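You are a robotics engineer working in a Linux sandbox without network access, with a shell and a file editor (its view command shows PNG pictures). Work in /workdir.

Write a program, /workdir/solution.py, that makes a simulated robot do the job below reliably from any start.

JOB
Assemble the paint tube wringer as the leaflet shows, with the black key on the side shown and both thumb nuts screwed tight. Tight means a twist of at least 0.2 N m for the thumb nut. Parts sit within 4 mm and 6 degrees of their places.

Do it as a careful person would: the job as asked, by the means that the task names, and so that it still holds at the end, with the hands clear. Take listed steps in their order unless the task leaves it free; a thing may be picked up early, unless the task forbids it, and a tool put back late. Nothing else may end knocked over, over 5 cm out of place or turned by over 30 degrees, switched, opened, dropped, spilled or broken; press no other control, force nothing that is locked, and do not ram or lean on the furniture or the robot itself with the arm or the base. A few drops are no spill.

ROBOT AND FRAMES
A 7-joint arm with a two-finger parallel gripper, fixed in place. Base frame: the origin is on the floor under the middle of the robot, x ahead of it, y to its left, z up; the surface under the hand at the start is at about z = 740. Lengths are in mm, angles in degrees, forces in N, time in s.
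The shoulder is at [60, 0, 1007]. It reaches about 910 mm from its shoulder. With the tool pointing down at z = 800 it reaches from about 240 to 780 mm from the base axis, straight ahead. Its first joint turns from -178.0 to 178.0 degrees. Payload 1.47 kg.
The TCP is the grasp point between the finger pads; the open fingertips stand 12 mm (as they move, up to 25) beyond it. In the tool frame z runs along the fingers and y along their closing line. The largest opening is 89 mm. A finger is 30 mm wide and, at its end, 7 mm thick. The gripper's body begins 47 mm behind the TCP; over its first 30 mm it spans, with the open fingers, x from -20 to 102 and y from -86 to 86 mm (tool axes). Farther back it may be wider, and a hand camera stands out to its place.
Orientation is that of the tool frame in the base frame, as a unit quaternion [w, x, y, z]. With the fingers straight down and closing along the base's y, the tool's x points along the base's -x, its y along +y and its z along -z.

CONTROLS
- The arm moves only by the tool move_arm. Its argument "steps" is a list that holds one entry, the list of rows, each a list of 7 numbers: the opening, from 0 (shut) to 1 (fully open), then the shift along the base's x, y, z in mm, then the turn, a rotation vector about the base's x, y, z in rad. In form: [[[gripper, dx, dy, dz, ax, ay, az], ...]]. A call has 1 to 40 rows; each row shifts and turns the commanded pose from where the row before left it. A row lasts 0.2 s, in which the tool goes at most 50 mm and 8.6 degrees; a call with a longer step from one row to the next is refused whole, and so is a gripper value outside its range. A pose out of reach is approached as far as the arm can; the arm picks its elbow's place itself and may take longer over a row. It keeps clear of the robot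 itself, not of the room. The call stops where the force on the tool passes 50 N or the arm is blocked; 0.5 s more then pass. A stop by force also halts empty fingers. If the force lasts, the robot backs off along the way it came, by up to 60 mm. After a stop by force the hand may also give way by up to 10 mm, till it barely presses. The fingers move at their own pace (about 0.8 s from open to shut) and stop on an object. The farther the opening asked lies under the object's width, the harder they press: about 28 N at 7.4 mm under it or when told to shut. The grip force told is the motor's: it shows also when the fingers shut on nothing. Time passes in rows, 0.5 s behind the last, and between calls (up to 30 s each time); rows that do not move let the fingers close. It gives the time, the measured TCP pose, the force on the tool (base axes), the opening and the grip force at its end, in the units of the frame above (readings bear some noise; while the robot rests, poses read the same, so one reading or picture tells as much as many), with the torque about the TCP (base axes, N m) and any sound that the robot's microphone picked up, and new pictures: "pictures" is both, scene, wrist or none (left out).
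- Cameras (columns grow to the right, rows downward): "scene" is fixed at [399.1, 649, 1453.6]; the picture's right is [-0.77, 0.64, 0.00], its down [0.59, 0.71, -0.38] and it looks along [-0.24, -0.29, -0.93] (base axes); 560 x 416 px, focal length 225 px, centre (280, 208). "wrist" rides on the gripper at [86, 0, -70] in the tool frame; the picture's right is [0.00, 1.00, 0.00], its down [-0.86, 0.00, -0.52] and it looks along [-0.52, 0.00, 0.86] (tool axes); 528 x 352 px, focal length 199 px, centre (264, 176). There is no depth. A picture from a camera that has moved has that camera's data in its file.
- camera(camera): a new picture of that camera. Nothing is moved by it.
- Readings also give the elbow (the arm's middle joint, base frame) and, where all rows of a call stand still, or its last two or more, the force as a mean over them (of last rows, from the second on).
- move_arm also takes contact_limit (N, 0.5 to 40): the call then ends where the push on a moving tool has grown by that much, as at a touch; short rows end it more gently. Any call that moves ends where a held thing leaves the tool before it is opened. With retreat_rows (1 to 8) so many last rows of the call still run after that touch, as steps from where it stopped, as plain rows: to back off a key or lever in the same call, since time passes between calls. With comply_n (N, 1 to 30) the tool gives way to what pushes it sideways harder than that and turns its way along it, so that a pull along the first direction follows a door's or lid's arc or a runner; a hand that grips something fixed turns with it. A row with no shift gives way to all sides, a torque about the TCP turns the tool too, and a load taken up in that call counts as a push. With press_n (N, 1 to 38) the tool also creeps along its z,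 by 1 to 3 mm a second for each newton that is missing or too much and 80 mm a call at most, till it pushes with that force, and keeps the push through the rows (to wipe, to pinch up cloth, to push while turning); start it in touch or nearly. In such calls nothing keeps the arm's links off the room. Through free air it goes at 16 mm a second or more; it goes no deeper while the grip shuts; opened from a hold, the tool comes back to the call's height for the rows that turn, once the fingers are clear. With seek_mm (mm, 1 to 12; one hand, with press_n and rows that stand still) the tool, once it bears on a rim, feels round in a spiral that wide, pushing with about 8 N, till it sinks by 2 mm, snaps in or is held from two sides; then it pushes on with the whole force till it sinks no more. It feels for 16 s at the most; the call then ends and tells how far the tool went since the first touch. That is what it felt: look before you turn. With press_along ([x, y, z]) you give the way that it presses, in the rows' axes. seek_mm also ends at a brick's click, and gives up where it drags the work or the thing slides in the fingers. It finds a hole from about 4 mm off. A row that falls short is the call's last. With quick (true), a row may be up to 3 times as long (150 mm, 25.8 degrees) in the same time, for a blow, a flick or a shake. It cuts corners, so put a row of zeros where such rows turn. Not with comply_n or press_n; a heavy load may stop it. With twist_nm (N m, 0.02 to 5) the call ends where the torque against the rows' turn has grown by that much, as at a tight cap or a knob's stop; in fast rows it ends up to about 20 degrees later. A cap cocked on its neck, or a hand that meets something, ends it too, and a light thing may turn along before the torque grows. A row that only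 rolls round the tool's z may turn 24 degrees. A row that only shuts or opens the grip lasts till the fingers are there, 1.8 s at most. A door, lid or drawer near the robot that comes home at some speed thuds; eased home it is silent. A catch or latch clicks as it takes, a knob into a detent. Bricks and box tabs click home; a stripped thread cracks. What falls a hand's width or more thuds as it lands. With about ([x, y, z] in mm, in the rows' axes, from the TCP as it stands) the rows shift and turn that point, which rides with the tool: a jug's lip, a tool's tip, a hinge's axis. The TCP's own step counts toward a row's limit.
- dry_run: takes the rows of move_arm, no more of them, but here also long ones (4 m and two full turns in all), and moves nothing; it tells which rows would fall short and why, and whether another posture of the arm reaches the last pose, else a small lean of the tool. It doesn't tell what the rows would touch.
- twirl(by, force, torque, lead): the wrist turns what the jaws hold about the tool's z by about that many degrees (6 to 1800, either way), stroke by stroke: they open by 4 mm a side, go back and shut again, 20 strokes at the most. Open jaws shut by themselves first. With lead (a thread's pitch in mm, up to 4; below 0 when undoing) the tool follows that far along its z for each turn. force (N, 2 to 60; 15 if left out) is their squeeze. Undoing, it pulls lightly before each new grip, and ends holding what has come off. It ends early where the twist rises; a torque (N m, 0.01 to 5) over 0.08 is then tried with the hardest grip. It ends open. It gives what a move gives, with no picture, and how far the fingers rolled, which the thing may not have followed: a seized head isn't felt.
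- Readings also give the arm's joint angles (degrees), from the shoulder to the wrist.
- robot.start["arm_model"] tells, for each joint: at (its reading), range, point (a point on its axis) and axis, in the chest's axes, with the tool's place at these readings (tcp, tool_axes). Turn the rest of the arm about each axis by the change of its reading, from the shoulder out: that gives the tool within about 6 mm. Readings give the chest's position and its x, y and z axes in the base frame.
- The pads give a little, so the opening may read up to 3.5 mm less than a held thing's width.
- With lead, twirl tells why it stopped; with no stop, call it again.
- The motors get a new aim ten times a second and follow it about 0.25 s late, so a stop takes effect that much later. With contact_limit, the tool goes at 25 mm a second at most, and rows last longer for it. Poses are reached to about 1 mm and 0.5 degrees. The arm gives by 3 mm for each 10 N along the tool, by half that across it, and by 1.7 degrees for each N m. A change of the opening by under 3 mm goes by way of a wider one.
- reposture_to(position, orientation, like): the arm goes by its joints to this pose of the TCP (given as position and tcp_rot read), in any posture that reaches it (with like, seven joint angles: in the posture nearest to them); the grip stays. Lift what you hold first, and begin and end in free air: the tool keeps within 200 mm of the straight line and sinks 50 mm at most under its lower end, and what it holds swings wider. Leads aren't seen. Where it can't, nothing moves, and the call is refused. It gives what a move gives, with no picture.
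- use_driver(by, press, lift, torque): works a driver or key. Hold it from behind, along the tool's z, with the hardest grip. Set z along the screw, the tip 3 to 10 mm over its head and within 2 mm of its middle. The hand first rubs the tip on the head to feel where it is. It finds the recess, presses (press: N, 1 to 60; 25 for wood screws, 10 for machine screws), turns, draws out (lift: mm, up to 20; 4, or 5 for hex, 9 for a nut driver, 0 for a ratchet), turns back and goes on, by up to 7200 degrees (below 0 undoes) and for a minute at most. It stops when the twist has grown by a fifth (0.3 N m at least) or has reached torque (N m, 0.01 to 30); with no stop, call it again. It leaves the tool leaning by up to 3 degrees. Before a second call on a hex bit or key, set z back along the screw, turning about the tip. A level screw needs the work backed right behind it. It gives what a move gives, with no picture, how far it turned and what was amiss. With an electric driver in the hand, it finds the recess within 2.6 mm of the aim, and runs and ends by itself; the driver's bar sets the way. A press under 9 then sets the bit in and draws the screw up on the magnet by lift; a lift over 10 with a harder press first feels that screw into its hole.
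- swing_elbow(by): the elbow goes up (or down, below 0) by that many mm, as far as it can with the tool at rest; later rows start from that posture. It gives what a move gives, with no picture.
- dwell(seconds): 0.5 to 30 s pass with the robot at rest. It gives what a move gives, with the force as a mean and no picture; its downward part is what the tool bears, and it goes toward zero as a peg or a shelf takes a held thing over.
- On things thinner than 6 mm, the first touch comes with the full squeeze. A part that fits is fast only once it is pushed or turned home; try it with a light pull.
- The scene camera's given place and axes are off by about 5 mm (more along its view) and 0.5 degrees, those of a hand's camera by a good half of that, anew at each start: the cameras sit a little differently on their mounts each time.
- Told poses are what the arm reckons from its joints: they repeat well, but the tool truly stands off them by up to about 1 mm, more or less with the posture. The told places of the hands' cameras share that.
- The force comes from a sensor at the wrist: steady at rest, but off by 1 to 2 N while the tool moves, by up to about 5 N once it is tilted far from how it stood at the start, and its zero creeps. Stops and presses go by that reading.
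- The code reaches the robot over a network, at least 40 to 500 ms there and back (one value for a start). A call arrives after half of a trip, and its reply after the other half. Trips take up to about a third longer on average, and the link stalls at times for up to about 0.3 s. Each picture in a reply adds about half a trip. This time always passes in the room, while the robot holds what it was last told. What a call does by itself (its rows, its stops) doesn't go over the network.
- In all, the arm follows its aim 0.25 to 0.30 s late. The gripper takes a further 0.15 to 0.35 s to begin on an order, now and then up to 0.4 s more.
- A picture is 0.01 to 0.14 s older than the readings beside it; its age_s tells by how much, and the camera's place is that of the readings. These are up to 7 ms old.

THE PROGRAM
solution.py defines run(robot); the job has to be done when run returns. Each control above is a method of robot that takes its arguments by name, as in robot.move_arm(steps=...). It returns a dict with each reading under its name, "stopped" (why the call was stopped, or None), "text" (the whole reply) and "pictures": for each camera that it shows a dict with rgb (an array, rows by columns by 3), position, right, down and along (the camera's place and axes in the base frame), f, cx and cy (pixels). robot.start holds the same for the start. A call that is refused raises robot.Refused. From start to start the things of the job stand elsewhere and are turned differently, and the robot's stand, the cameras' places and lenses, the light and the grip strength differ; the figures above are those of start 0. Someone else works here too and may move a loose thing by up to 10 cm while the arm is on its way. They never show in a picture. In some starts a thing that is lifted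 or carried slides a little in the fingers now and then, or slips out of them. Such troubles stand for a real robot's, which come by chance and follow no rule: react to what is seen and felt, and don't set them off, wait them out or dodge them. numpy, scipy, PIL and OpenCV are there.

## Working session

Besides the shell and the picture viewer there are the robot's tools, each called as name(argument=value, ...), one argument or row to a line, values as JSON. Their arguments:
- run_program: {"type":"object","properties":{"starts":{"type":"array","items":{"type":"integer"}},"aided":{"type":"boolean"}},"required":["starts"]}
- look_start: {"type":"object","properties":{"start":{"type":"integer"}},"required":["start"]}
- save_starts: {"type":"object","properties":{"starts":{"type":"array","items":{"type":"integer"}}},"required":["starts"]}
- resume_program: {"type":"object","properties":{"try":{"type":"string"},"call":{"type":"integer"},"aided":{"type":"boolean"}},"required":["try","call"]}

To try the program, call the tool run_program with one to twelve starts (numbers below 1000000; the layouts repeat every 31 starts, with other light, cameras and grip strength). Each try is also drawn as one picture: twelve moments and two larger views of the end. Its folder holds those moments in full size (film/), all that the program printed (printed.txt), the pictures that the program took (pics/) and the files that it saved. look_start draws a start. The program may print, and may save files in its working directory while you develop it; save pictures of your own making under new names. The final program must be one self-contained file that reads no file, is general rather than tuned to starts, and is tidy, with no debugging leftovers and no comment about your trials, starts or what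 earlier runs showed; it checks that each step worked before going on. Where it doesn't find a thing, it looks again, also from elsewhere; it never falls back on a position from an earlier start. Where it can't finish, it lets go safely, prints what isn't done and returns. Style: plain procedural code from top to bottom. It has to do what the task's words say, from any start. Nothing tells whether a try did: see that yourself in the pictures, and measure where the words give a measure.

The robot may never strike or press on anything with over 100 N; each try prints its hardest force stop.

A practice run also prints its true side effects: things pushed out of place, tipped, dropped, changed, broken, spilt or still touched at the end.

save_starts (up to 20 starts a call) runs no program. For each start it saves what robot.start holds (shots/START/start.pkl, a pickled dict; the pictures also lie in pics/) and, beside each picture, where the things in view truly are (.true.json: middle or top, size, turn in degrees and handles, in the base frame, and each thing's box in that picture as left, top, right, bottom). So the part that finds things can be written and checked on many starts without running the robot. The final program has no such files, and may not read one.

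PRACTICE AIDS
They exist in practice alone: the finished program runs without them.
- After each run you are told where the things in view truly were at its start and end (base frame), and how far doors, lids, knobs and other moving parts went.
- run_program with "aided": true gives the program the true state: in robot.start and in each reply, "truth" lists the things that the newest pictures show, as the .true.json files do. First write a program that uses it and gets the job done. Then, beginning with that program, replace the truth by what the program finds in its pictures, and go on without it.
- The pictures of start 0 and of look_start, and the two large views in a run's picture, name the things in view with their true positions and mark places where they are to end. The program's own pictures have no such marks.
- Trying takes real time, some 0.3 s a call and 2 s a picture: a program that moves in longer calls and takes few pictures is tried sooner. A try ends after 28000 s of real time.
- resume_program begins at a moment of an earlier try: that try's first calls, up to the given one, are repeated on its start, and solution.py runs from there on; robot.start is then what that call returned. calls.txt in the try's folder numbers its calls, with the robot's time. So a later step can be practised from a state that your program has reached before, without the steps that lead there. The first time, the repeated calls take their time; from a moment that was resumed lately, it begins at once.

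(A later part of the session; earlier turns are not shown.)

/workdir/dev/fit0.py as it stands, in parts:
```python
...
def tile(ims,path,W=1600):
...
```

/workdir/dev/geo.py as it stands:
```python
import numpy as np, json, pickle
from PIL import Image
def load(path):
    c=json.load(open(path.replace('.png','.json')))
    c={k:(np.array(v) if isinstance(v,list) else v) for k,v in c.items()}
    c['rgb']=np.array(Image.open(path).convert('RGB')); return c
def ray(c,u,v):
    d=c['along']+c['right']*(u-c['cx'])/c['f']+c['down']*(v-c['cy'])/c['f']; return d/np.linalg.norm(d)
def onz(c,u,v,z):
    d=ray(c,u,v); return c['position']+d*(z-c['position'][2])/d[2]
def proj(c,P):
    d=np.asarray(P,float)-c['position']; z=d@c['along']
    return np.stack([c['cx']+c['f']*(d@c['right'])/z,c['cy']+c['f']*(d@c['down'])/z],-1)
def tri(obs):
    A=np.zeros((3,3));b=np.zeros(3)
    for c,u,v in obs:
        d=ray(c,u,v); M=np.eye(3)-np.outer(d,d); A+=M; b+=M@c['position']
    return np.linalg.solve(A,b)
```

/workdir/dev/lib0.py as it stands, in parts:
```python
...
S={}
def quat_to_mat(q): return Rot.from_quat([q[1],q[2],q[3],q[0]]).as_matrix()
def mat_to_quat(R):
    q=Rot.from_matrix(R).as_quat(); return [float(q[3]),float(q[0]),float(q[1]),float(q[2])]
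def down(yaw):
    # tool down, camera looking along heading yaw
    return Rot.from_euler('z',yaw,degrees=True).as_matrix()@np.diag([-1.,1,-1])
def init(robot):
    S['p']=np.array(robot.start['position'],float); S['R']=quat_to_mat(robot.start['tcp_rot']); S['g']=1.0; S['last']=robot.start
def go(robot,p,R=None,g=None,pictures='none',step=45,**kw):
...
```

View /workdir/dev/a.png

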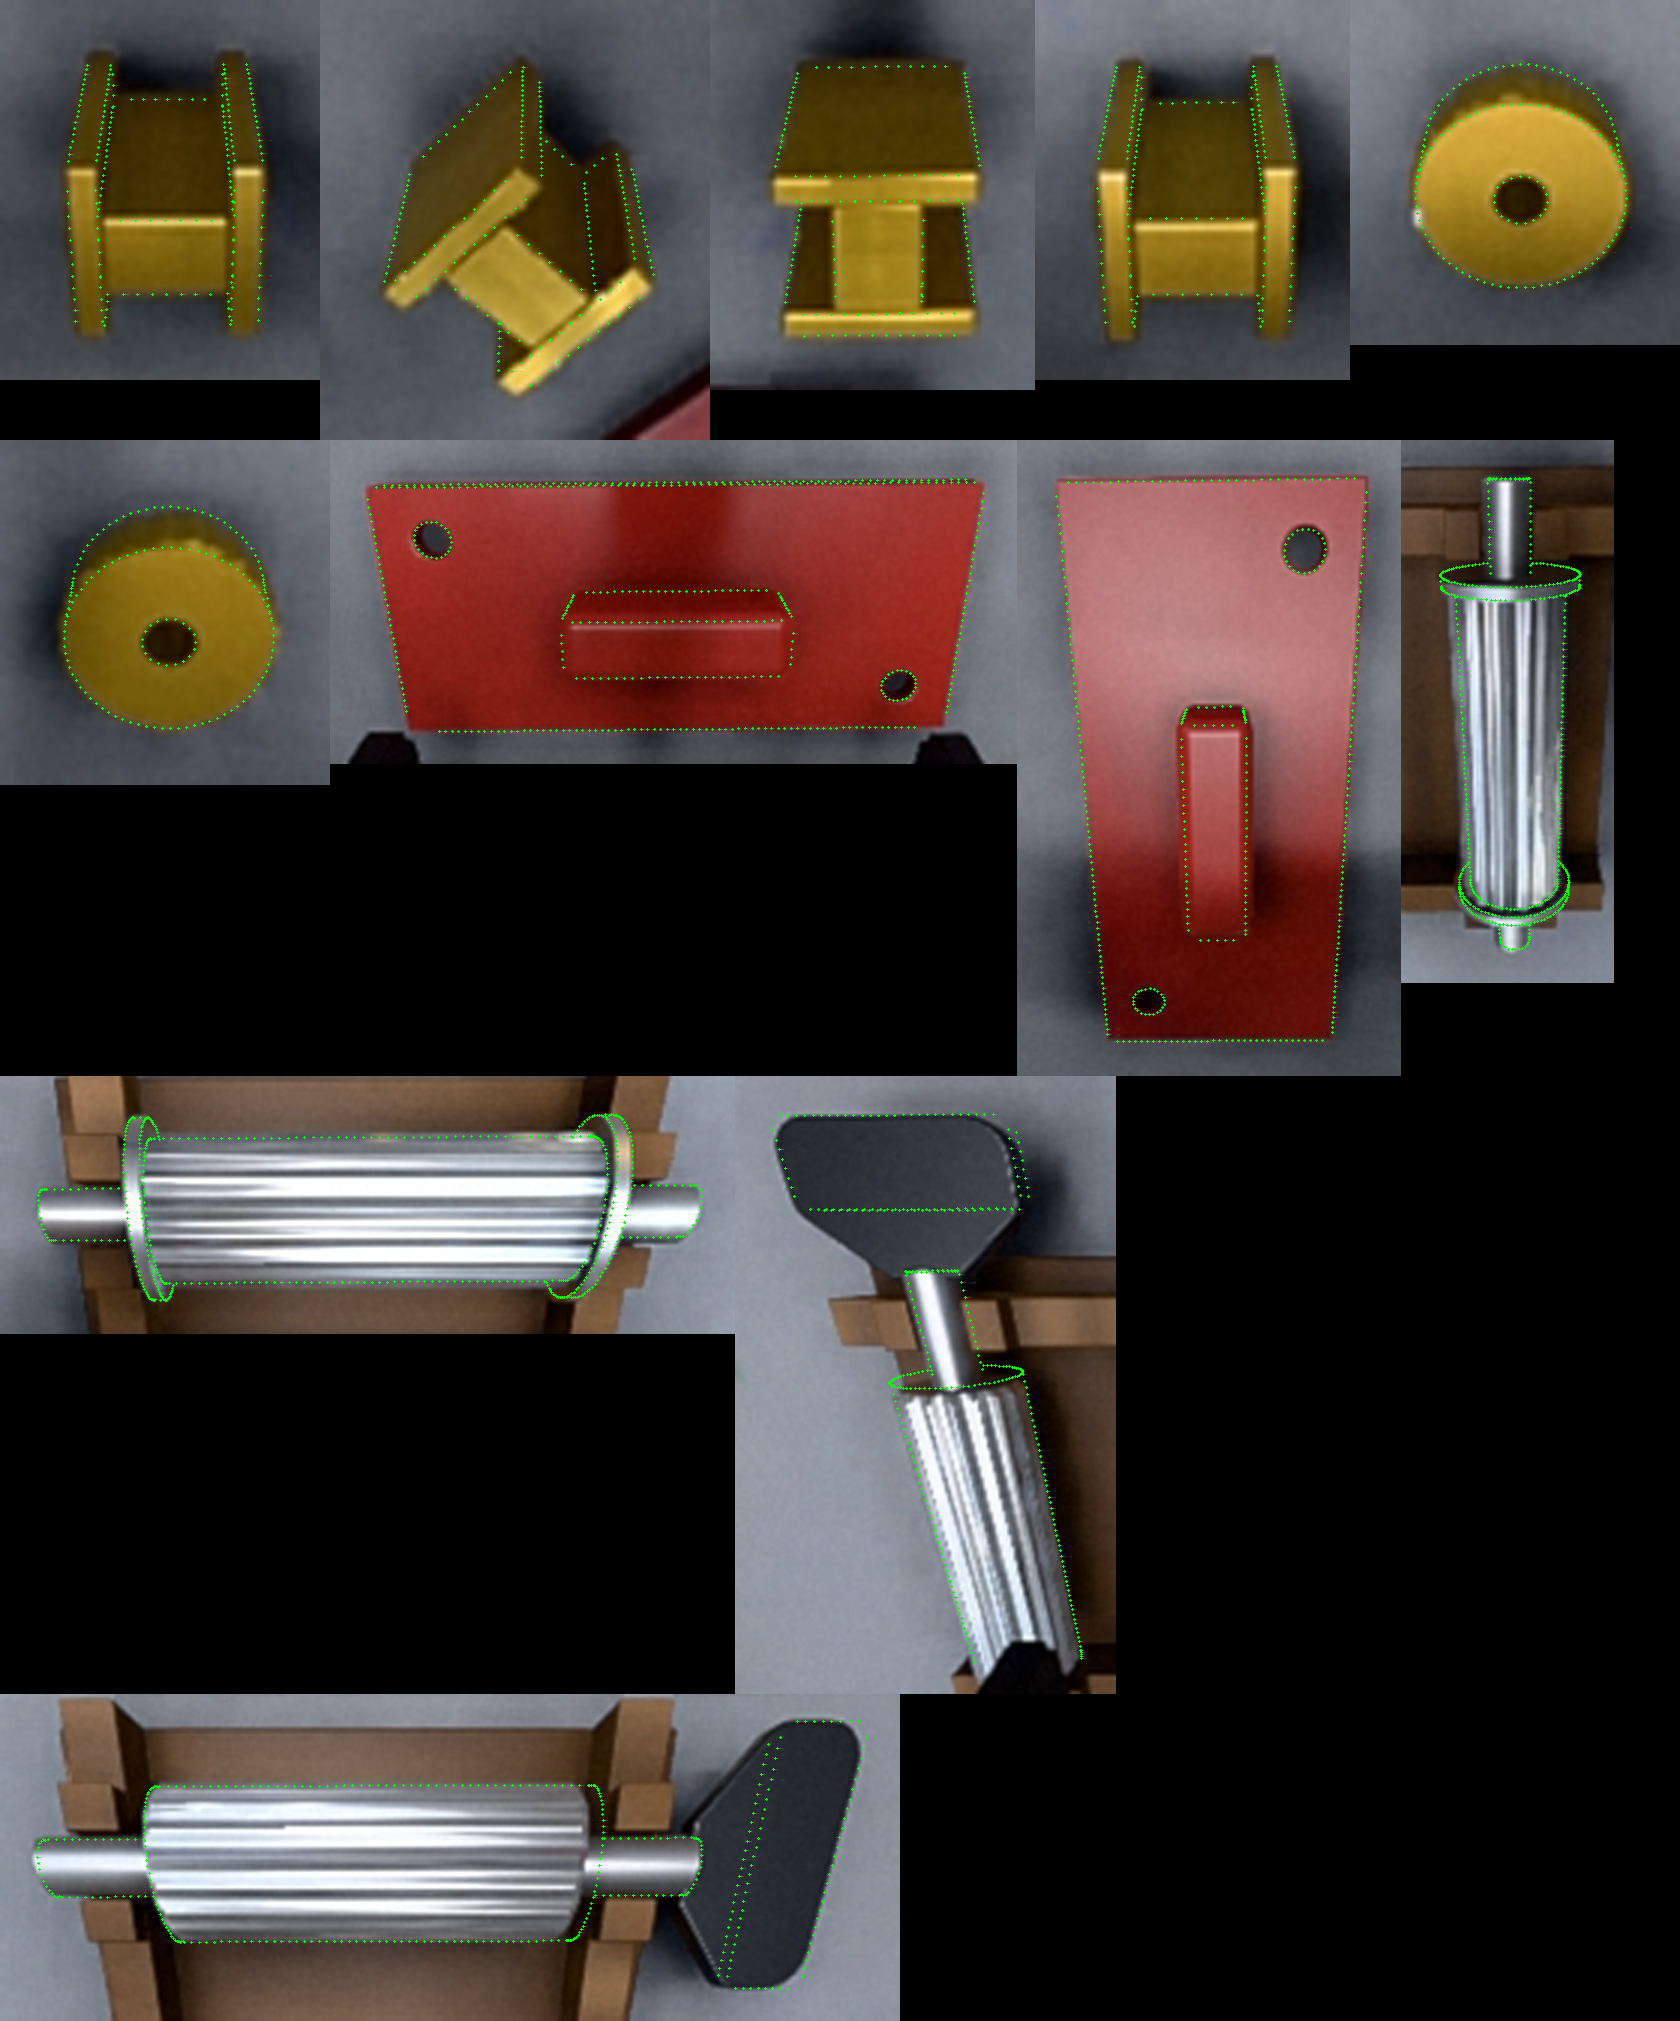

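```bash
cd /workdir
cat dev/lib0.py > solution.py; cat >> solution.py <<'E'
def err(r,p,R): return np.round(np.array(r['position'])-p,2), np.round(np.degrees(Rot.from_matrix(quat_to_mat(r['tcp_rot'])@R.T).as_rotvec()),2)
def run(robot):
    init(robot)
    sc=robot.start['pictures']['scene']
    al=np.array(sc['along']); rt=np.array(sc['right']); dn=np.array(sc['down'])
    c=np.array(sc['position'])+330*al
    z=rt*0.0+np.array([0.77,-0.64,0])
    out=[]
    R0=down(-40)
    go(robot,[400,400,1100],R0)
    # tool z along picture's left, camera stalk toward picture's down / toward the scene camera
    for xdir,gs in ((dn,(1.0,)),(al,(1.0,0.6,0.3,0.0))):
        z=-rt/np.linalg.norm(rt); x=xdir-z*(xdir@z); x/=np.linalg.norm(x); R=np.stack([x,np.cross(z,x),z],1)
        try:
            r=robot.reposture_to(position=(c+z*60).tolist(),orientation=mat_to_quat(R)); print(r['text'])
        except robot.Refused as e: print('refused',e); continue
        S['p']=np.array(r['position']);S['R']=quat_to_mat(r['tcp_rot'])
        for g in gs:
            robot.move_arm(steps=[[[g,0,0,0,0,0,0]]*5])
            r=go(robot,S['p'],g=g,pictures='both'); out.append(r)
    pickle.dump(out,open('out.pkl','wb'))
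    R=down(-50)
    r=robot.reposture_to(position=[330,220,900],orientation=mat_to_quat(R),like=[50,4,0,100,0,70,-90]); print(r['text'])
    p=np.array([330,220,790.])
    for k in range(5):
        d=p-r['position']; rv=Rot.from_matrix(R@quat_to_mat(r['tcp_rot']).T).as_rotvec(); n=3 if k==0 else 1
        r=robot.move_arm(steps=[[[0,*(d/n),*(rv/n)]]*n]); print(r['time_s'],err(r,p,R))
    r=robot.dwell(seconds=1); print(r['time_s'],err(r,p,R))
    for g in (0,.13,.3,.45,.7,1):
        robot.move_arm(steps=[[[g,0,0,0,0,0,0]]*5])
        r=robot.move_arm(steps=[[[g,0,0,-2,0,0,0]]*25],contact_limit=3); print(g,r['time_s'],r['opening'],r['position'],r['ft_force'],r['stopped'])
        r=robot.dwell(seconds=.5); print('   ',r['position'],r['ft_force'])
        r=robot.move_arm(steps=[[[g,0,0,775-r['position'][2],0,0,0]]]); print('   ',r['position'],r['ft_force'])
    print(r['text'], r.keys())
    r=robot.dry_run(steps=[[[1,500,300,0,0,0,0]]]); print(r)
    r=robot.dry_run(steps=[[[1,100,100,50,0,0,0]]]); print(r)
E
```

```text
(no output)
```

run_program(
  starts=[0],
)

```text
start 0: the program ran to its end; ended at 74 s after 46 calls; force stops 0; side effects: none; picture: runs/006_start0/film.png
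truly, at the start (base frame, mm): rimmed roller middle [175.0, 421.0, 767.0], turned -61.0 degrees; key roller middle [248.0, 446.0, 767.0], turned -61.0 degrees; bearing block middle [500.0, 393.0, 756.0], turned 59.0 degrees; bearing block middle [563.0, 80.0, 756.0], turned 146.0 degrees; bridge plate middle [536.0, 168.0, 752.0], turned -126.0 degrees; thumb nut middle [575.0, 369.0, 747.0], turned 88.0 degrees; thumb nut middle [408.0, 120.0, 747.0], turned -71.0 degrees; roller cradle middle [208.0, 439.0, 754.0], turned -61.0 degrees; leaflet middle [667.0, 516.0, 873.0], turned -48.0 degrees
truly, at the end (base frame, mm): rimmed roller middle [175.0, 421.0, 767.0], turned -61.0 degrees; key roller middle [248.0, 446.0, 767.0], turned -61.0 degrees; bearing block middle [500.0, 393.0, 756.0], turned 59.0 degrees; bearing block middle [563.0, 80.0, 756.0], turned 146.0 degrees; bridge plate middle [536.0, 168.0, 752.0], turned -126.0 degrees; thumb nut middle [575.0, 369.0, 747.0], turned 88.0 degrees; thumb nut middle [408.0, 120.0, 747.0], turned -71.0 degrees; roller cradle middle [208.0, 439.0, 754.0], turned -61.0 degrees; leaflet middle [667.0, 516.0, 873.0], turned -48.0 degrees; cloud canvas middle [64.0, 581.0, 751.0], turned -45.0 degrees
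0.5, 220.6, 765.7] [0.2, 0.1, 0.5] stopped in row 7: the force on the tool changed by as much as was asked; the commanded pose now lies on the row's line, as far along as the tool got
    [330.4, 220.5, 765.7] [0.3, 0.0, 0.2]
    [330.1, 220.2, 775.1] [0.4, -0.1, -0.3]
0.3 51.6 26.8 [330.1, 220.4, 765.7] [-0.1, -0.2, 0.4] stopped in row 7: the force on the tool changed by as much as was asked; the commanded pose now lies on the row's line, as far along as the tool got
    [330.2, 220.4, 765.7] [0.1, -0.1, 0.1]
    [329.9, 220.5, 775.1] [0.3, 0.1, -0.1]
0.45 57.7 40.0 [330.2, 220.8, 764.7] [-0.2, -0.3, 0.6] stopped in row 7: the force on the tool changed by as much as was asked; the commanded pose now lies on the row's line, as far along as the tool got
    [330.3, 220.9, 764.7] [-0.2, -0.2, 0.3]
    [329.8, 220.2, 774.9] [0.1, -0.2, -0.1]
0.7 64.5 62.0 [330.2, 220.5, 761.3] [-0.3, -0.3, 0.8] stopped in row 9: the force on the tool changed by as much as was asked; the commanded pose now lies on the row's line, as far along as the tool got
    [330.3, 220.6, 761.4] [-0.2, -0.3, 0.6]
    [329.8, 220.3, 774.5] [-0.1, 0.0, -0.1]
1 71.8 88.9 [330.4, 219.9, 752.8] [-0.2, -0.4, 0.8] stopped in row 13: the force on the tool changed by as much as was asked; the commanded pose now lies on the row's line, as far along as the tool got
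    [330.5, 220.0, 752.8] [-0.2, -0.1, 0.4]
    [329.7, 219.9, 774.6] [0.4, -0.2, -0.5]
time_s: 73.8
position: [329.7, 219.9, 774.6]
tcp_rot: [-0.001, 0.423, 0.906, 0.001]
ft_force: [0.4, -0.2, -0.5]
torque: [0.03, 0.06, -0.02]
opening: 88.9
finger_force: 0.2
joint angles: [49.8, 0.9, -10.6, 154.2, 0.8, 24.9, -91.5]
elbow: [103.8, 37.1, 1299.0]
joints allow a turn about the tool's z of: [260.0, -80.0]
chest position: [0.0, -0.0, 1006.9]
chest axes: [[1.0, 0.0, 0.0], [0.0, 1.0, 0.0], [0.0, 0.0, 1.0]] dict_keys(['stopped', 'text', 'time_s', 'position', 'tcp_rot', 'ft_force', 'torque', 'opening', 'finger_force', 'joint angles', 'elbow', "joints allow a turn about the tool's z of", 'chest position', 'chest axes', 'pictures'])
{'stopped': None, 'text': 'would fall short: row 1 (row 1: the arm is stretched; short by 205.0 mm and 0.0 degrees; no clear posture reaches the last pose from here)', 'would fall short': 'row 1 (row 1: the arm is stretched; short by 205.0 mm and 0.0 degrees; no clear posture reaches the last pose from here)', 'pictures': {}}
{'stopped': None, 'text': 'every row is in reach', 'every row is in reach': '', 'pictures': {}}
```

```bash
cd /workdir && grep -v -e '^chest' -e '^elbow' -e '^torque' -e '^finger' runs/006_start0/printed.txt | cut -c1-150 | sed -n 1,48p; cat > dev/hand.py <<'E'
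from fit0 import *
import sys
out=pickle.load(open('/workdir/runs/006_start0/out.pkl','rb'))
ims=[]
for r in out:
    c=r['pictures']['scene']; q=r['tcp_rot']; R=Rot.from_quat([q[1],q[2],q[3],q[0]]).as_matrix(); p=np.array(r['position'])
    a=0 if abs(R[:,0]@c['along'])<.5 else 1
    sc=2.5
    zz,xx=np.meshgrid(np.arange(-260,40,1/sc),np.arange(-110,130,1/sc))
    W=p+zz[...,None]*R[:,2]+xx[...,None]*R[:,a]
    uv=(proj(c,W)-.5).astype(np.float32)
    im=cv2.remap(c['rgb'],uv[...,0],uv[...,1],cv2.INTER_CUBIC)
    im=(255*(im/255.)**.6).astype(np.uint8)
    for z in range(-260,40,20):
        for x in range(-100,130,20):
            cv2.circle(im,(int((z+260)*sc),int((x+110)*sc)),2,(255,0,0) if z==0 or x==0 else (0,255,0),-1)
    cv2.putText(im,f"{'xy'[a]} {r['opening']}",(5,20),0,.7,(255,255,0),2)
    ims.append(im)
tile(ims[:1]+ims[1:2]+ims[-2:],'a.png',1600)
E
cd dev; python3 hand.py
```

```text
[ 400.  400. 1100.] [399.7, 400.5, 1100.4] [50.4, 10.2, -0.7, 82.4, 0.0, 87.4, -90.3] [0.1, 0.1, 0.0]
time_s: 4.7
position: [365.4, 514.9, 1148.4]
tcp_rot: [0.686, 0.571, 0.418, 0.17]
ft_force: [1.5, -2.3, -0.9]
opening: 88.9
joint angles: [86.3, 54.7, -6.9, 43.8, -79.3, 121.0, -12.7]
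[ 365.  515. 1148.] [365.6, 514.8, 1148.3] [86.3, 54.7, -7.0, 43.7, -79.3, 121.0, -12.8] [1.5, -2.3, -0.8]
time_s: 10.4
position: [365.5, 514.6, 1147.9]
tcp_rot: [0.607, 0.107, 0.698, -0.365]
ft_force: [1.4, -2.3, -0.5]
opening: 88.9
joint angles: [85.9, 54.2, -5.6, 44.7, -80.3, 121.2, -102.1]
[ 366.  515. 1148.] [365.5, 514.7, 1147.9] [85.9, 54.2, -5.7, 44.7, -80.3, 121.2, -102.1] [1.4, -2.3, -0.7]
[ 366.  515. 1148.] [365.5, 514.7, 1147.9] [85.9, 54.2, -5.7, 44.7, -80.3, 121.2, -102.1] [1.3, -2.4, -0.6]
[ 366.  515. 1148.] [365.5, 514.7, 1147.9] [85.9, 54.2, -5.7, 44.7, -80.3, 121.2, -102.1] [1.3, -2.4, -0.7]
[ 366.  515. 1148.] [365.5, 514.7, 1147.9] [85.9, 54.2, -5.7, 44.7, -80.3, 121.2, -102.1] [1.6, -2.4, -0.7]
time_s: 27.5
position: [329.6, 219.9, 900.1]
tcp_rot: [0.001, 0.421, 0.907, 0.0]
ft_force: [0.3, 0.1, -0.2]
opening: 0.0
joint angles: [51.0, -19.0, -11.5, 147.4, -4.9, 51.2, -87.0]
28.8 (array([ 0.6,  0. , -0.5]), array([ 0.  ,  0.  , -0.31]))
29.7 (array([-0.2,  0.8,  1.1]), array([ 0.16, -0.2 ,  0.31]))
30.6 (array([-0.2, -0.9, -0.3]), array([-0.31,  0.15, -0.31]))
31.4 (array([ 0.1, -0.2, -0.1]), array([0.1 , 0.21, 0.1 ]))
32.3 (array([ 0.1, -0.1, -0.1]), array([0.1 , 0.21, 0.1 ]))
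34.0 (array([ 0.1, -0.1, -0.1]), array([0.1 , 0.21, 0.1 ]))
0 39.2 0.0 [329.8, 220.6, 764.9] [0.2, 0.0, 0.5] stopped in row 14: the force on the tool changed by as much as was asked; the commanded pose now lies
    [329.8, 220.5, 764.9] [0.2, 0.0, 0.1]
    [330.1, 220.0, 774.9] [0.1, 0.0, 0.1]
0.13 45.5 12.1 [330.5, 220.6, 765.7] [0.2, 0.1, 0.5] stopped in row 7: the force on the tool changed by as much as was asked; the commanded pose now l
    [330.4, 220.5, 765.7] [0.3, 0.0, 0.2]
    [330.1, 220.2, 775.1] [0.4, -0.1, -0.3]
0.3 51.6 26.8 [330.1, 220.4, 765.7] [-0.1, -0.2, 0.4] stopped in row 7: the force on the tool changed by as much as was asked; the commanded pose now 
    [330.2, 220.4, 765.7] [0.1, -0.1, 0.1]
    [329.9, 220.5, 775.1] [0.3, 0.1, -0.1]
0.45 57.7 40.0 [330.2, 220.8, 764.7] [-0.2, -0.3, 0.6] stopped in row 7: the force on the tool changed by as much as was asked; the commanded pose now
    [330.3, 220.9, 764.7] [-0.2, -0.2, 0.3]
    [329.8, 220.2, 774.9] [0.1, -0.2, -0.1]
0.7 64.5 62.0 [330.2, 220.5, 761.3] [-0.3, -0.3, 0.8] stopped in row 9: the force on the tool changed by as much as was asked; the commanded pose now 
    [330.3, 220.6, 761.4] [-0.2, -0.3, 0.6]
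    [329.8, 220.3, 774.5] [-0.1, 0.0, -0.1]
1 71.8 88.9 [330.4, 219.9, 752.8] [-0.2, -0.4, 0.8] stopped in row 13: the force on the tool changed by as much as was asked; the commanded pose now l
    [330.5, 220.0, 752.8] [-0.2, -0.1, 0.4]
    [329.7, 219.9, 774.6] [0.4, -0.2, -0.5]
```

View /workdir/dev/a.png

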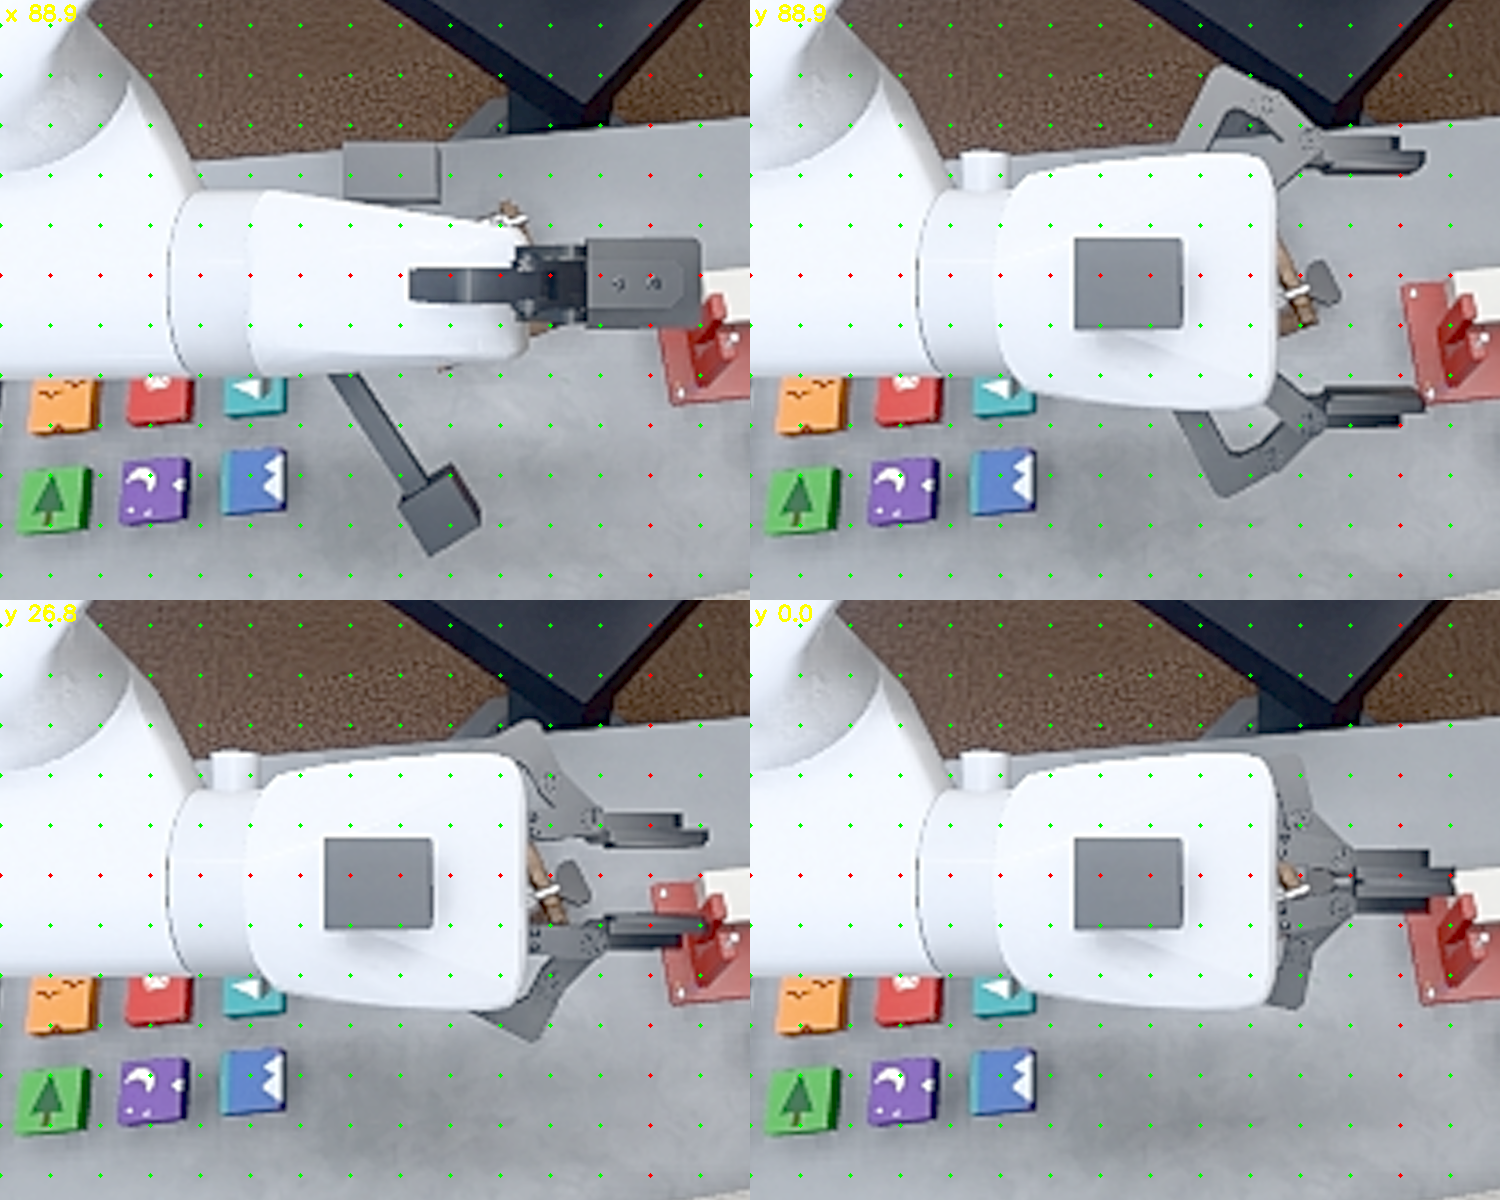

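```bash
cd /workdir
cat dev/lib0.py > solution.py; cat >> solution.py <<'E'
def err(r,p,R): return np.round(np.array(r['position'])-p,2), np.round(np.degrees(Rot.from_matrix(quat_to_mat(r['tcp_rot'])@R.T).as_rotvec()),2)
def run(robot):
    init(robot)
    R=down(-50); p=np.array([400,260,950.])
    go(robot,p,R)
    def st(d,n=1,tag=''):
        nonlocal p
        d=np.array(d,float); p=p+d
        r=robot.move_arm(steps=[[[1,*(d/n),0,0,0]]*n]); e=err(r,p,R); print(tag,d,*e,r['joint angles'])
    for k in range(10): st([.3,0,0])
    for k in range(10): st([0,-.3,0])
    for k in range(10): st([0,0,-2])
    for k in range(4):
        st([0,0,20],2); st([0,0,-20],2)
    for k in range(2):
        st([0,0,20],10); st([0,0,-20],10)
E
```

```text
(no output)
```

run_program(
  starts=[0],
)

```text
start 0: the program ran to its end; ended at 48 s after 43 calls; force stops 0; side effects: none; picture: runs/007_start0/film.png
truly, at the start (base frame, mm): rimmed roller middle [175.0, 421.0, 767.0], turned -61.0 degrees; key roller middle [248.0, 446.0, 767.0], turned -61.0 degrees; bearing block middle [500.0, 393.0, 756.0], turned 59.0 degrees; bearing block middle [563.0, 80.0, 756.0], turned 146.0 degrees; bridge plate middle [536.0, 168.0, 752.0], turned -126.0 degrees; thumb nut middle [575.0, 369.0, 747.0], turned 88.0 degrees; thumb nut middle [408.0, 120.0, 747.0], turned -71.0 degrees; roller cradle middle [208.0, 439.0, 754.0], turned -61.0 degrees; leaflet middle [667.0, 516.0, 873.0], turned -48.0 degrees
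truly, at the end (base frame, mm): rimmed roller middle [175.0, 421.0, 767.0], turned -61.0 degrees; key roller middle [248.0, 446.0, 767.0], turned -61.0 degrees; bearing block middle [500.0, 393.0, 756.0], turned 59.0 degrees; bearing block middle [563.0, 80.0, 756.0], turned 146.0 degrees; bridge plate middle [536.0, 168.0, 752.0], turned -126.0 degrees; thumb nut middle [575.0, 369.0, 747.0], turned 88.0 degrees; thumb nut middle [408.0, 120.0, 747.0], turned -71.0 degrees; roller cradle middle [208.0, 439.0, 754.0], turned -61.0 degrees; leaflet middle [667.0, 516.0, 873.0], turned -48.0 degrees
6] [41.4, -6.6, -4.3, 127.2, -0.5, 59.3, -92.4]
 [ 0.  -0.3  0. ] [-0.   0.3 -0.5] [ 0.15  0.06 -0.16] [41.4, -6.6, -4.3, 127.2, -0.5, 59.3, -92.4]
 [ 0.  -0.3  0. ] [-0.5 -0.1 -0.5] [ 0.15  0.06 -0.16] [41.4, -6.8, -4.3, 127.4, -0.5, 59.2, -92.5]
 [ 0.  -0.3  0. ] [-0.5  0.2 -0.5] [ 0.15  0.06 -0.16] [41.4, -6.8, -4.3, 127.4, -0.5, 59.3, -92.5]
 [ 0.  0. -2.] [ 0.5 -0.5 -0.7] [ 0.15  0.06 -0.16] [41.3, -6.6, -4.4, 127.6, -0.5, 58.9, -92.6]
 [ 0.  0. -2.] [ 0.1 -0.7 -0.6] [ 0.15  0.06 -0.16] [41.3, -6.5, -4.4, 127.8, -0.5, 58.6, -92.6]
 [ 0.  0. -2.] [-0.1 -0.3 -0.6] [ 0.15  0.06 -0.16] [41.3, -6.3, -4.4, 128.0, -0.5, 58.3, -92.6]
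 [ 0.  0. -2.] [-0.  -0.1 -0.9] [ 0.15  0.06 -0.16] [41.3, -6.2, -4.4, 128.2, -0.5, 57.9, -92.6]
 [ 0.  0. -2.] [ 0.4 -0.3 -0.4] [ 0.15  0.06 -0.16] [41.3, -6.1, -4.4, 128.4, -0.5, 57.6, -92.6]
 [ 0.  0. -2.] [-0.  -0.3  0.2] [ 0.15  0.06 -0.16] [41.2, -6.0, -4.3, 128.5, -0.5, 57.3, -92.6]
 [ 0.  0. -2.] [-0.2 -0.2 -0.3] [ 0.15  0.06 -0.16] [41.2, -5.8, -4.3, 128.8, -0.4, 57.0, -92.6]
 [ 0.  0. -2.] [-0.3 -0.3 -0.4] [ 0.05  0.1  -0.16] [41.2, -5.7, -4.3, 129.0, -0.4, 56.6, -92.6]
 [ 0.  0. -2.] [-0.3 -0.3 -0.5] [ 0.15  0.06 -0.16] [41.2, -5.6, -4.3, 129.2, -0.4, 56.2, -92.6]
 [ 0.  0. -2.] [-0.3 -0.4 -0.8] [ 0.15  0.06 -0.16] [41.2, -5.4, -4.3, 129.4, -0.4, 55.9, -92.7]
 [ 0.  0. 20.] [-0.2 -0.3 -0.5] [ 0.15  0.06 -0.16] [41.1, -6.8, -4.1, 127.4, -0.5, 59.2, -92.6]
 [  0.   0. -20.] [-0.4 -0.3  0. ] [ 0.05  0.1  -0.16] [41.0, -5.4, -4.1, 129.4, -0.4, 56.0, -92.7]
 [ 0.  0. 20.] [ 0.1 -0.2 -0.3] [ 0.15  0.06 -0.16] [40.9, -6.8, -3.9, 127.4, -0.5, 59.2, -92.6]
 [  0.   0. -20.] [-0.2 -0.5 -0.4] [ 0.05  0.1  -0.16] [40.8, -5.4, -3.9, 129.4, -0.4, 56.0, -92.7]
 [ 0.  0. 20.] [-0.  -0.3 -0.4] [ 0.15  0.06 -0.16] [40.7, -6.8, -3.7, 127.4, -0.4, 59.2, -92.6]
 [  0.   0. -20.] [-0.3 -0.4 -0.4] [ 0.05  0.1  -0.16] [40.5, -5.4, -3.7, 129.4, -0.3, 56.0, -92.7]
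 [ 0.  0. 20.] [-0.2 -0.2 -0.5] [ 0.15  0.06 -0.16] [40.4, -6.8, -3.5, 127.4, -0.4, 59.2, -92.6]
 [  0.   0. -20.] [-0.2 -0.3 -0.7] [ 0.05  0.1  -0.16] [40.3, -5.4, -3.5, 129.4, -0.3, 56.0, -92.7]
 [ 0.  0. 20.] [-0.1 -0.1  0. ] [ 0.15  0.06 -0.16] [40.2, -6.8, -3.3, 127.3, -0.4, 59.3, -92.7]
 [  0.   0. -20.] [-0.  -0.4 -0.3] [ 0.15  0.06 -0.16] [40.1, -5.4, -3.3, 129.4, -0.3, 55.9, -92.7]
 [ 0.  0. 20.] [-0.  -0.2 -0.4] [ 0.15  0.06 -0.16] [40.0, -6.8, -3.1, 127.4, -0.4, 59.2, -92.7]
 [  0.   0. -20.] [-0.  -0.4 -0.7] [ 0.15  0.06 -0.16] [39.9, -5.3, -3.1, 129.3, -0.3, 55.9, -92.8]
```

```bash
cd /workdir && cat runs/007_start0/printed.txt | cut -c1-130 | head -24
```

```text
[400. 260. 950.] [399.2, 259.6, 949.4] [41.6, -6.9, -4.1, 127.6, -0.5, 59.2, -92.5] [0.3, 0.0, 0.0]
 [0.3 0.  0. ] [-1.2 -0.3 -0.6] [ 0.15  0.06 -0.16] [41.6, -6.9, -4.1, 127.6, -0.5, 59.2, -92.0]
 [0.3 0.  0. ] [ 0.3 -0.4 -0.4] [ 0.15  0.06 -0.16] [41.6, -6.7, -4.1, 127.3, -0.5, 59.3, -92.1]
 [0.3 0.  0. ] [-0.1 -0.3 -0.4] [ 0.15  0.06 -0.16] [41.6, -6.7, -4.1, 127.4, -0.5, 59.3, -92.1]
 [0.3 0.  0. ] [-0.4 -0.3 -0.4] [ 0.15  0.06 -0.16] [41.6, -6.7, -4.1, 127.4, -0.5, 59.3, -92.1]
 [0.3 0.  0. ] [-0.6 -0.3 -0.4] [ 0.15  0.06 -0.16] [41.6, -6.7, -4.1, 127.4, -0.5, 59.3, -92.1]
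 [0.3 0.  0. ] [ 0.5 -0.2 -0.5] [ 0.15  0.06 -0.16] [41.5, -6.5, -4.2, 127.1, -0.5, 59.3, -92.2]
 [0.3 0.  0. ] [-0.  -0.2 -0.5] [ 0.15  0.06 -0.16] [41.5, -6.5, -4.2, 127.1, -0.5, 59.3, -92.2]
 [0.3 0.  0. ] [-0.2 -0.2 -0.5] [ 0.15  0.06 -0.16] [41.5, -6.5, -4.2, 127.1, -0.5, 59.3, -92.2]
 [0.3 0.  0. ] [-0.6 -0.2 -0.5] [ 0.15  0.06 -0.16] [41.5, -6.5, -4.2, 127.1, -0.5, 59.3, -92.2]
 [0.3 0.  0. ] [-0.9 -0.2 -0.5] [ 0.15  0.06 -0.16] [41.5, -6.5, -4.2, 127.1, -0.5, 59.3, -92.2]
 [ 0.  -0.3  0. ] [-0.1 -0.4 -0.5] [ 0.15  0.06 -0.16] [41.4, -6.4, -4.3, 127.1, -0.5, 59.3, -92.3]
 [ 0.  -0.3  0. ] [-0.2  0.  -0.5] [ 0.15  0.06 -0.16] [41.5, -6.4, -4.3, 127.1, -0.5, 59.3, -92.3]
 [ 0.  -0.3  0. ] [-0.2  0.3 -0.5] [ 0.15  0.06 -0.16] [41.5, -6.4, -4.3, 127.1, -0.5, 59.3, -92.3]
 [ 0.  -0.3  0. ] [-0.2  0.6 -0.5] [ 0.15  0.06 -0.16] [41.5, -6.4, -4.3, 127.1, -0.5, 59.3, -92.3]
 [ 0.  -0.3  0. ] [-0.6  0.1 -0.7] [ 0.15  0.06 -0.16] [41.4, -6.6, -4.3, 127.3, -0.5, 59.3, -92.3]
 [ 0.  -0.3  0. ] [ 0.1 -0.4 -0.5] [ 0.15  0.06 -0.16] [41.4, -6.6, -4.3, 127.2, -0.5, 59.3, -92.5]
 [ 0.  -0.3  0. ] [-0.   0.  -0.5] [ 0.15  0.06 -0.16] [41.4, -6.6, -4.3, 127.2, -0.5, 59.3, -92.4]
 [ 0.  -0.3  0. ] [-0.   0.3 -0.5] [ 0.15  0.06 -0.16] [41.4, -6.6, -4.3, 127.2, -0.5, 59.3, -92.4]
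 [ 0.  -0.3  0. ] [-0.5 -0.1 -0.5] [ 0.15  0.06 -0.16] [41.4, -6.8, -4.3, 127.4, -0.5, 59.2, -92.5]
 [ 0.  -0.3  0. ] [-0.5  0.2 -0.5] [ 0.15  0.06 -0.16] [41.4, -6.8, -4.3, 127.4, -0.5, 59.3, -92.5]
 [ 0.  0. -2.] [ 0.5 -0.5 -0.7] [ 0.15  0.06 -0.16] [41.3, -6.6, -4.4, 127.6, -0.5, 58.9, -92.6]
 [ 0.  0. -2.] [ 0.1 -0.7 -0.6] [ 0.15  0.06 -0.16] [41.3, -6.5, -4.4, 127.8, -0.5, 58.6, -92.6]
 [ 0.  0. -2.] [-0.1 -0.3 -0.6] [ 0.15  0.06 -0.16] [41.3, -6.3, -4.4, 128.0, -0.5, 58.3, -92.6]
```

```bash
cd /workdir
mkdir -p src && cat > src/a_head.py <<'E'
"""Assemble the paint tube wringer: two rollers, two bearing blocks, the bridge plate, two thumb nuts.

Everything is found with the wrist camera by fitting simple solid models to its pictures.
Lengths are in mm and angles in degrees; a pose is a 4 x 4 matrix.
"""
from types import SimpleNamespace

import cv2
import numpy as np
from scipy.spatial.transform import Rotation

TABLE = 740.0
SHOULDER = np.array([60.0, 0.0, 1007.0])
FULL_OPENING = 89.0
TRAVEL_Z = TABLE + 180
UP = np.array([0.0, 0.0, 1.0])


# ---------------------------------------------------------------- poses

def pose(place=(0, 0, 0), turn=(0, 0, 0)):
    """A pose from a place and a rotation vector."""
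    T = np.eye(4)
    T[:3, :3] = cv2.Rodrigues(np.radians(np.asarray(turn, float)))[0]
    T[:3, 3] = place
    return T


def apply(T, points):
    return np.asarray(points, float) @ T[:3, :3].T + T[:3, 3]


def inverse(T):
    return np.linalg.inv(T)


def shifted(T, by):
    return pose(by) @ T


def at_height(T, z):
    return shifted(T, UP * (z - T[2, 3]))


def turn_between(A, B):
    """The rotation vector, in base axes, that takes pose A's axes to pose B's."""
    return Rotation.from_matrix(B[:3, :3] @ A[:3, :3].T).as_rotvec(degrees=True)


def yaw_of(T):
    return np.degrees(np.arctan2(T[1, 0], T[0, 0]))


def direction(angle):
    return np.array([np.cos(np.radians(angle)), np.sin(np.radians(angle)), 0.0])


def polar(place):
    """Level distance and bearing of a place from the shoulder."""
    x, y = place[0] - SHOULDER[0], place[1] - SHOULDER[1]
    return np.hypot(x, y), np.degrees(np.arctan2(y, x))


def from_polar(radius, bearing, z):
    return SHOULDER * [1, 1, 0] + radius * direction(bearing) + z * UP


def tool_pose(place, heading, lean=(0, 0, 0)):
    """Fingers down with the camera facing along heading, then leant by a level rotation vector."""
    return pose(place, lean) @ pose(turn=UP * heading) @ pose(turn=(0, 180, 0))


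def heading_and_lean(T):
    axis = np.cross(-UP, T[:3, 2])
    size = np.linalg.norm(axis)
    lean = axis / max(size, 1e-9) * np.degrees(np.arctan2(size, -T[2, 2]))
    return yaw_of(pose(turn=-lean) @ T @ pose(turn=(0, 180, 0))), lean


def wrist_spin(T):
    """About what the last joint reads with the tool at T and the elbow up."""
    return (polar(T[:3, 3])[1] - heading_and_lean(T)[0]) % 360 - 180


def in_reach(T):
    """Whether the arm gets to T without being stretched, folded up or at the last joint's stop."""
    to_flange = T[:3, 3] - 246.5 * T[:3, 2] - SHOULDER
    along = to_flange @ T[:3, 2]
    across = np.sqrt(to_flange @ to_flange - along ** 2)
    return 170 < np.hypot(along, across - 76) < 636 and abs(wrist_spin(T)) < 168


E
cat > src/b_move.py <<'E'
# ---------------------------------------------------------------- moving the arm

def told_pose(reply):
    w, x, y, z = reply["tcp_rot"]
    return pose(reply["position"], Rotation.from_quat([x, y, z, w]).as_rotvec(degrees=True))


def take_reply(job, reply, aim=None):
    """Keep track of the commanded pose: near the aim after a whole move, else where the tool stands."""
    job.reply = reply
    job.tool = told_pose(reply)
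    if aim is None or reply["stopped"] or np.linalg.norm(job.tool[:3, 3] - aim[:3, 3]) > 3:
        job.aim = job.tool.copy()
    else:
        job.aim = pose(turn=0.25 * turn_between(aim, job.tool)) @ aim
        job.aim[:3, 3] = 0.75 * aim[:3, 3] + 0.25 * job.tool[:3, 3]


def follow(job, poses, **options):
    """Go through the poses, a row for each. Returns why the arm stopped, or None."""
    for first in range(0, len(poses), 40):
        rows, last = [], job.aim
        for T in poses[first:first + 40]:
            turn = np.radians(turn_between(last, T))
            rows.append([job.grip, *(T[:3, 3] - last[:3, 3]).tolist(), *turn.tolist()])
            last = T
        take_reply(job, job.robot.move_arm(steps=[rows], **options), last)
        if job.reply["stopped"]:
            return job.reply["stopped"]
    return None


def line(A, B, step):
    """Poses along the straight way from A to B, at most step mm apart."""
    shift, turn = B[:3, 3] - A[:3, 3], turn_between(A, B)
    count = int(max(np.linalg.norm(shift) / step, np.linalg.norm(turn) / 6)) + 1
    poses = []
    for part in np.arange(1, count + 1) / count:
        T = pose(turn=part * turn) @ A
        T[:3, 3] = A[:3, 3] + part * shift
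        poses.append(T)
    return poses


def arc(A, B, spin, step):
    """Poses from A to B round the shoulder, turning the way that keeps the last joint off its stops."""
    ends = []
    for T in (A, B):
        ends.append(np.r_[polar(T[:3, 3]), T[2, 3], wrist_spin(T), heading_and_lean(T)[1]])
    ends[0][3] += 360 * np.round((spin - ends[0][3]) / 360)
    change = ends[1] - ends[0]
    length = np.linalg.norm([change[0], np.radians(change[1]) * max(ends[0][0], ends[1][0]), change[2]])
    turn = abs(change[1] - change[3]) + np.linalg.norm(change[4:])
    count = int(max(length / step, turn / 7.5)) + 1
    poses = []
    for part in np.arange(1, count + 1) / count:
        radius, bearing, z, spin, *lean = ends[0] + part * change
        poses.append(tool_pose(from_polar(radius, bearing, z), bearing - spin - 180, lean))
    return poses


def move(job, T, step=20, **options):
    return follow(job, line(job.aim, T, step), **options)


def swing(job, T, step=40):
    return follow(job, arc(job.aim, T, job.reply["joint angles"][6], step))


def set_opening(job, width):
    job.grip = float(np.clip(width / FULL_OPENING, 0, 1))
    follow(job, [job.aim] * 3)


E
cat > dev/main_sweep.py <<'E'
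def run(robot):
    job = SimpleNamespace(robot=robot, grip=1.0)
    take_reply(job, robot.start)
    for b in (100, 72, 44, 16, -12):
        s=swing(job, tool_pose(from_polar(490, b, 990), b - 90))
        robot.camera(camera='wrist')
        if s or b==-12: print(s, job.reply['position'], job.reply['joint angles'])
E
cat src/a_head.py src/b_move.py dev/main_sweep.py > solution.py
```

```text
(no output)
```

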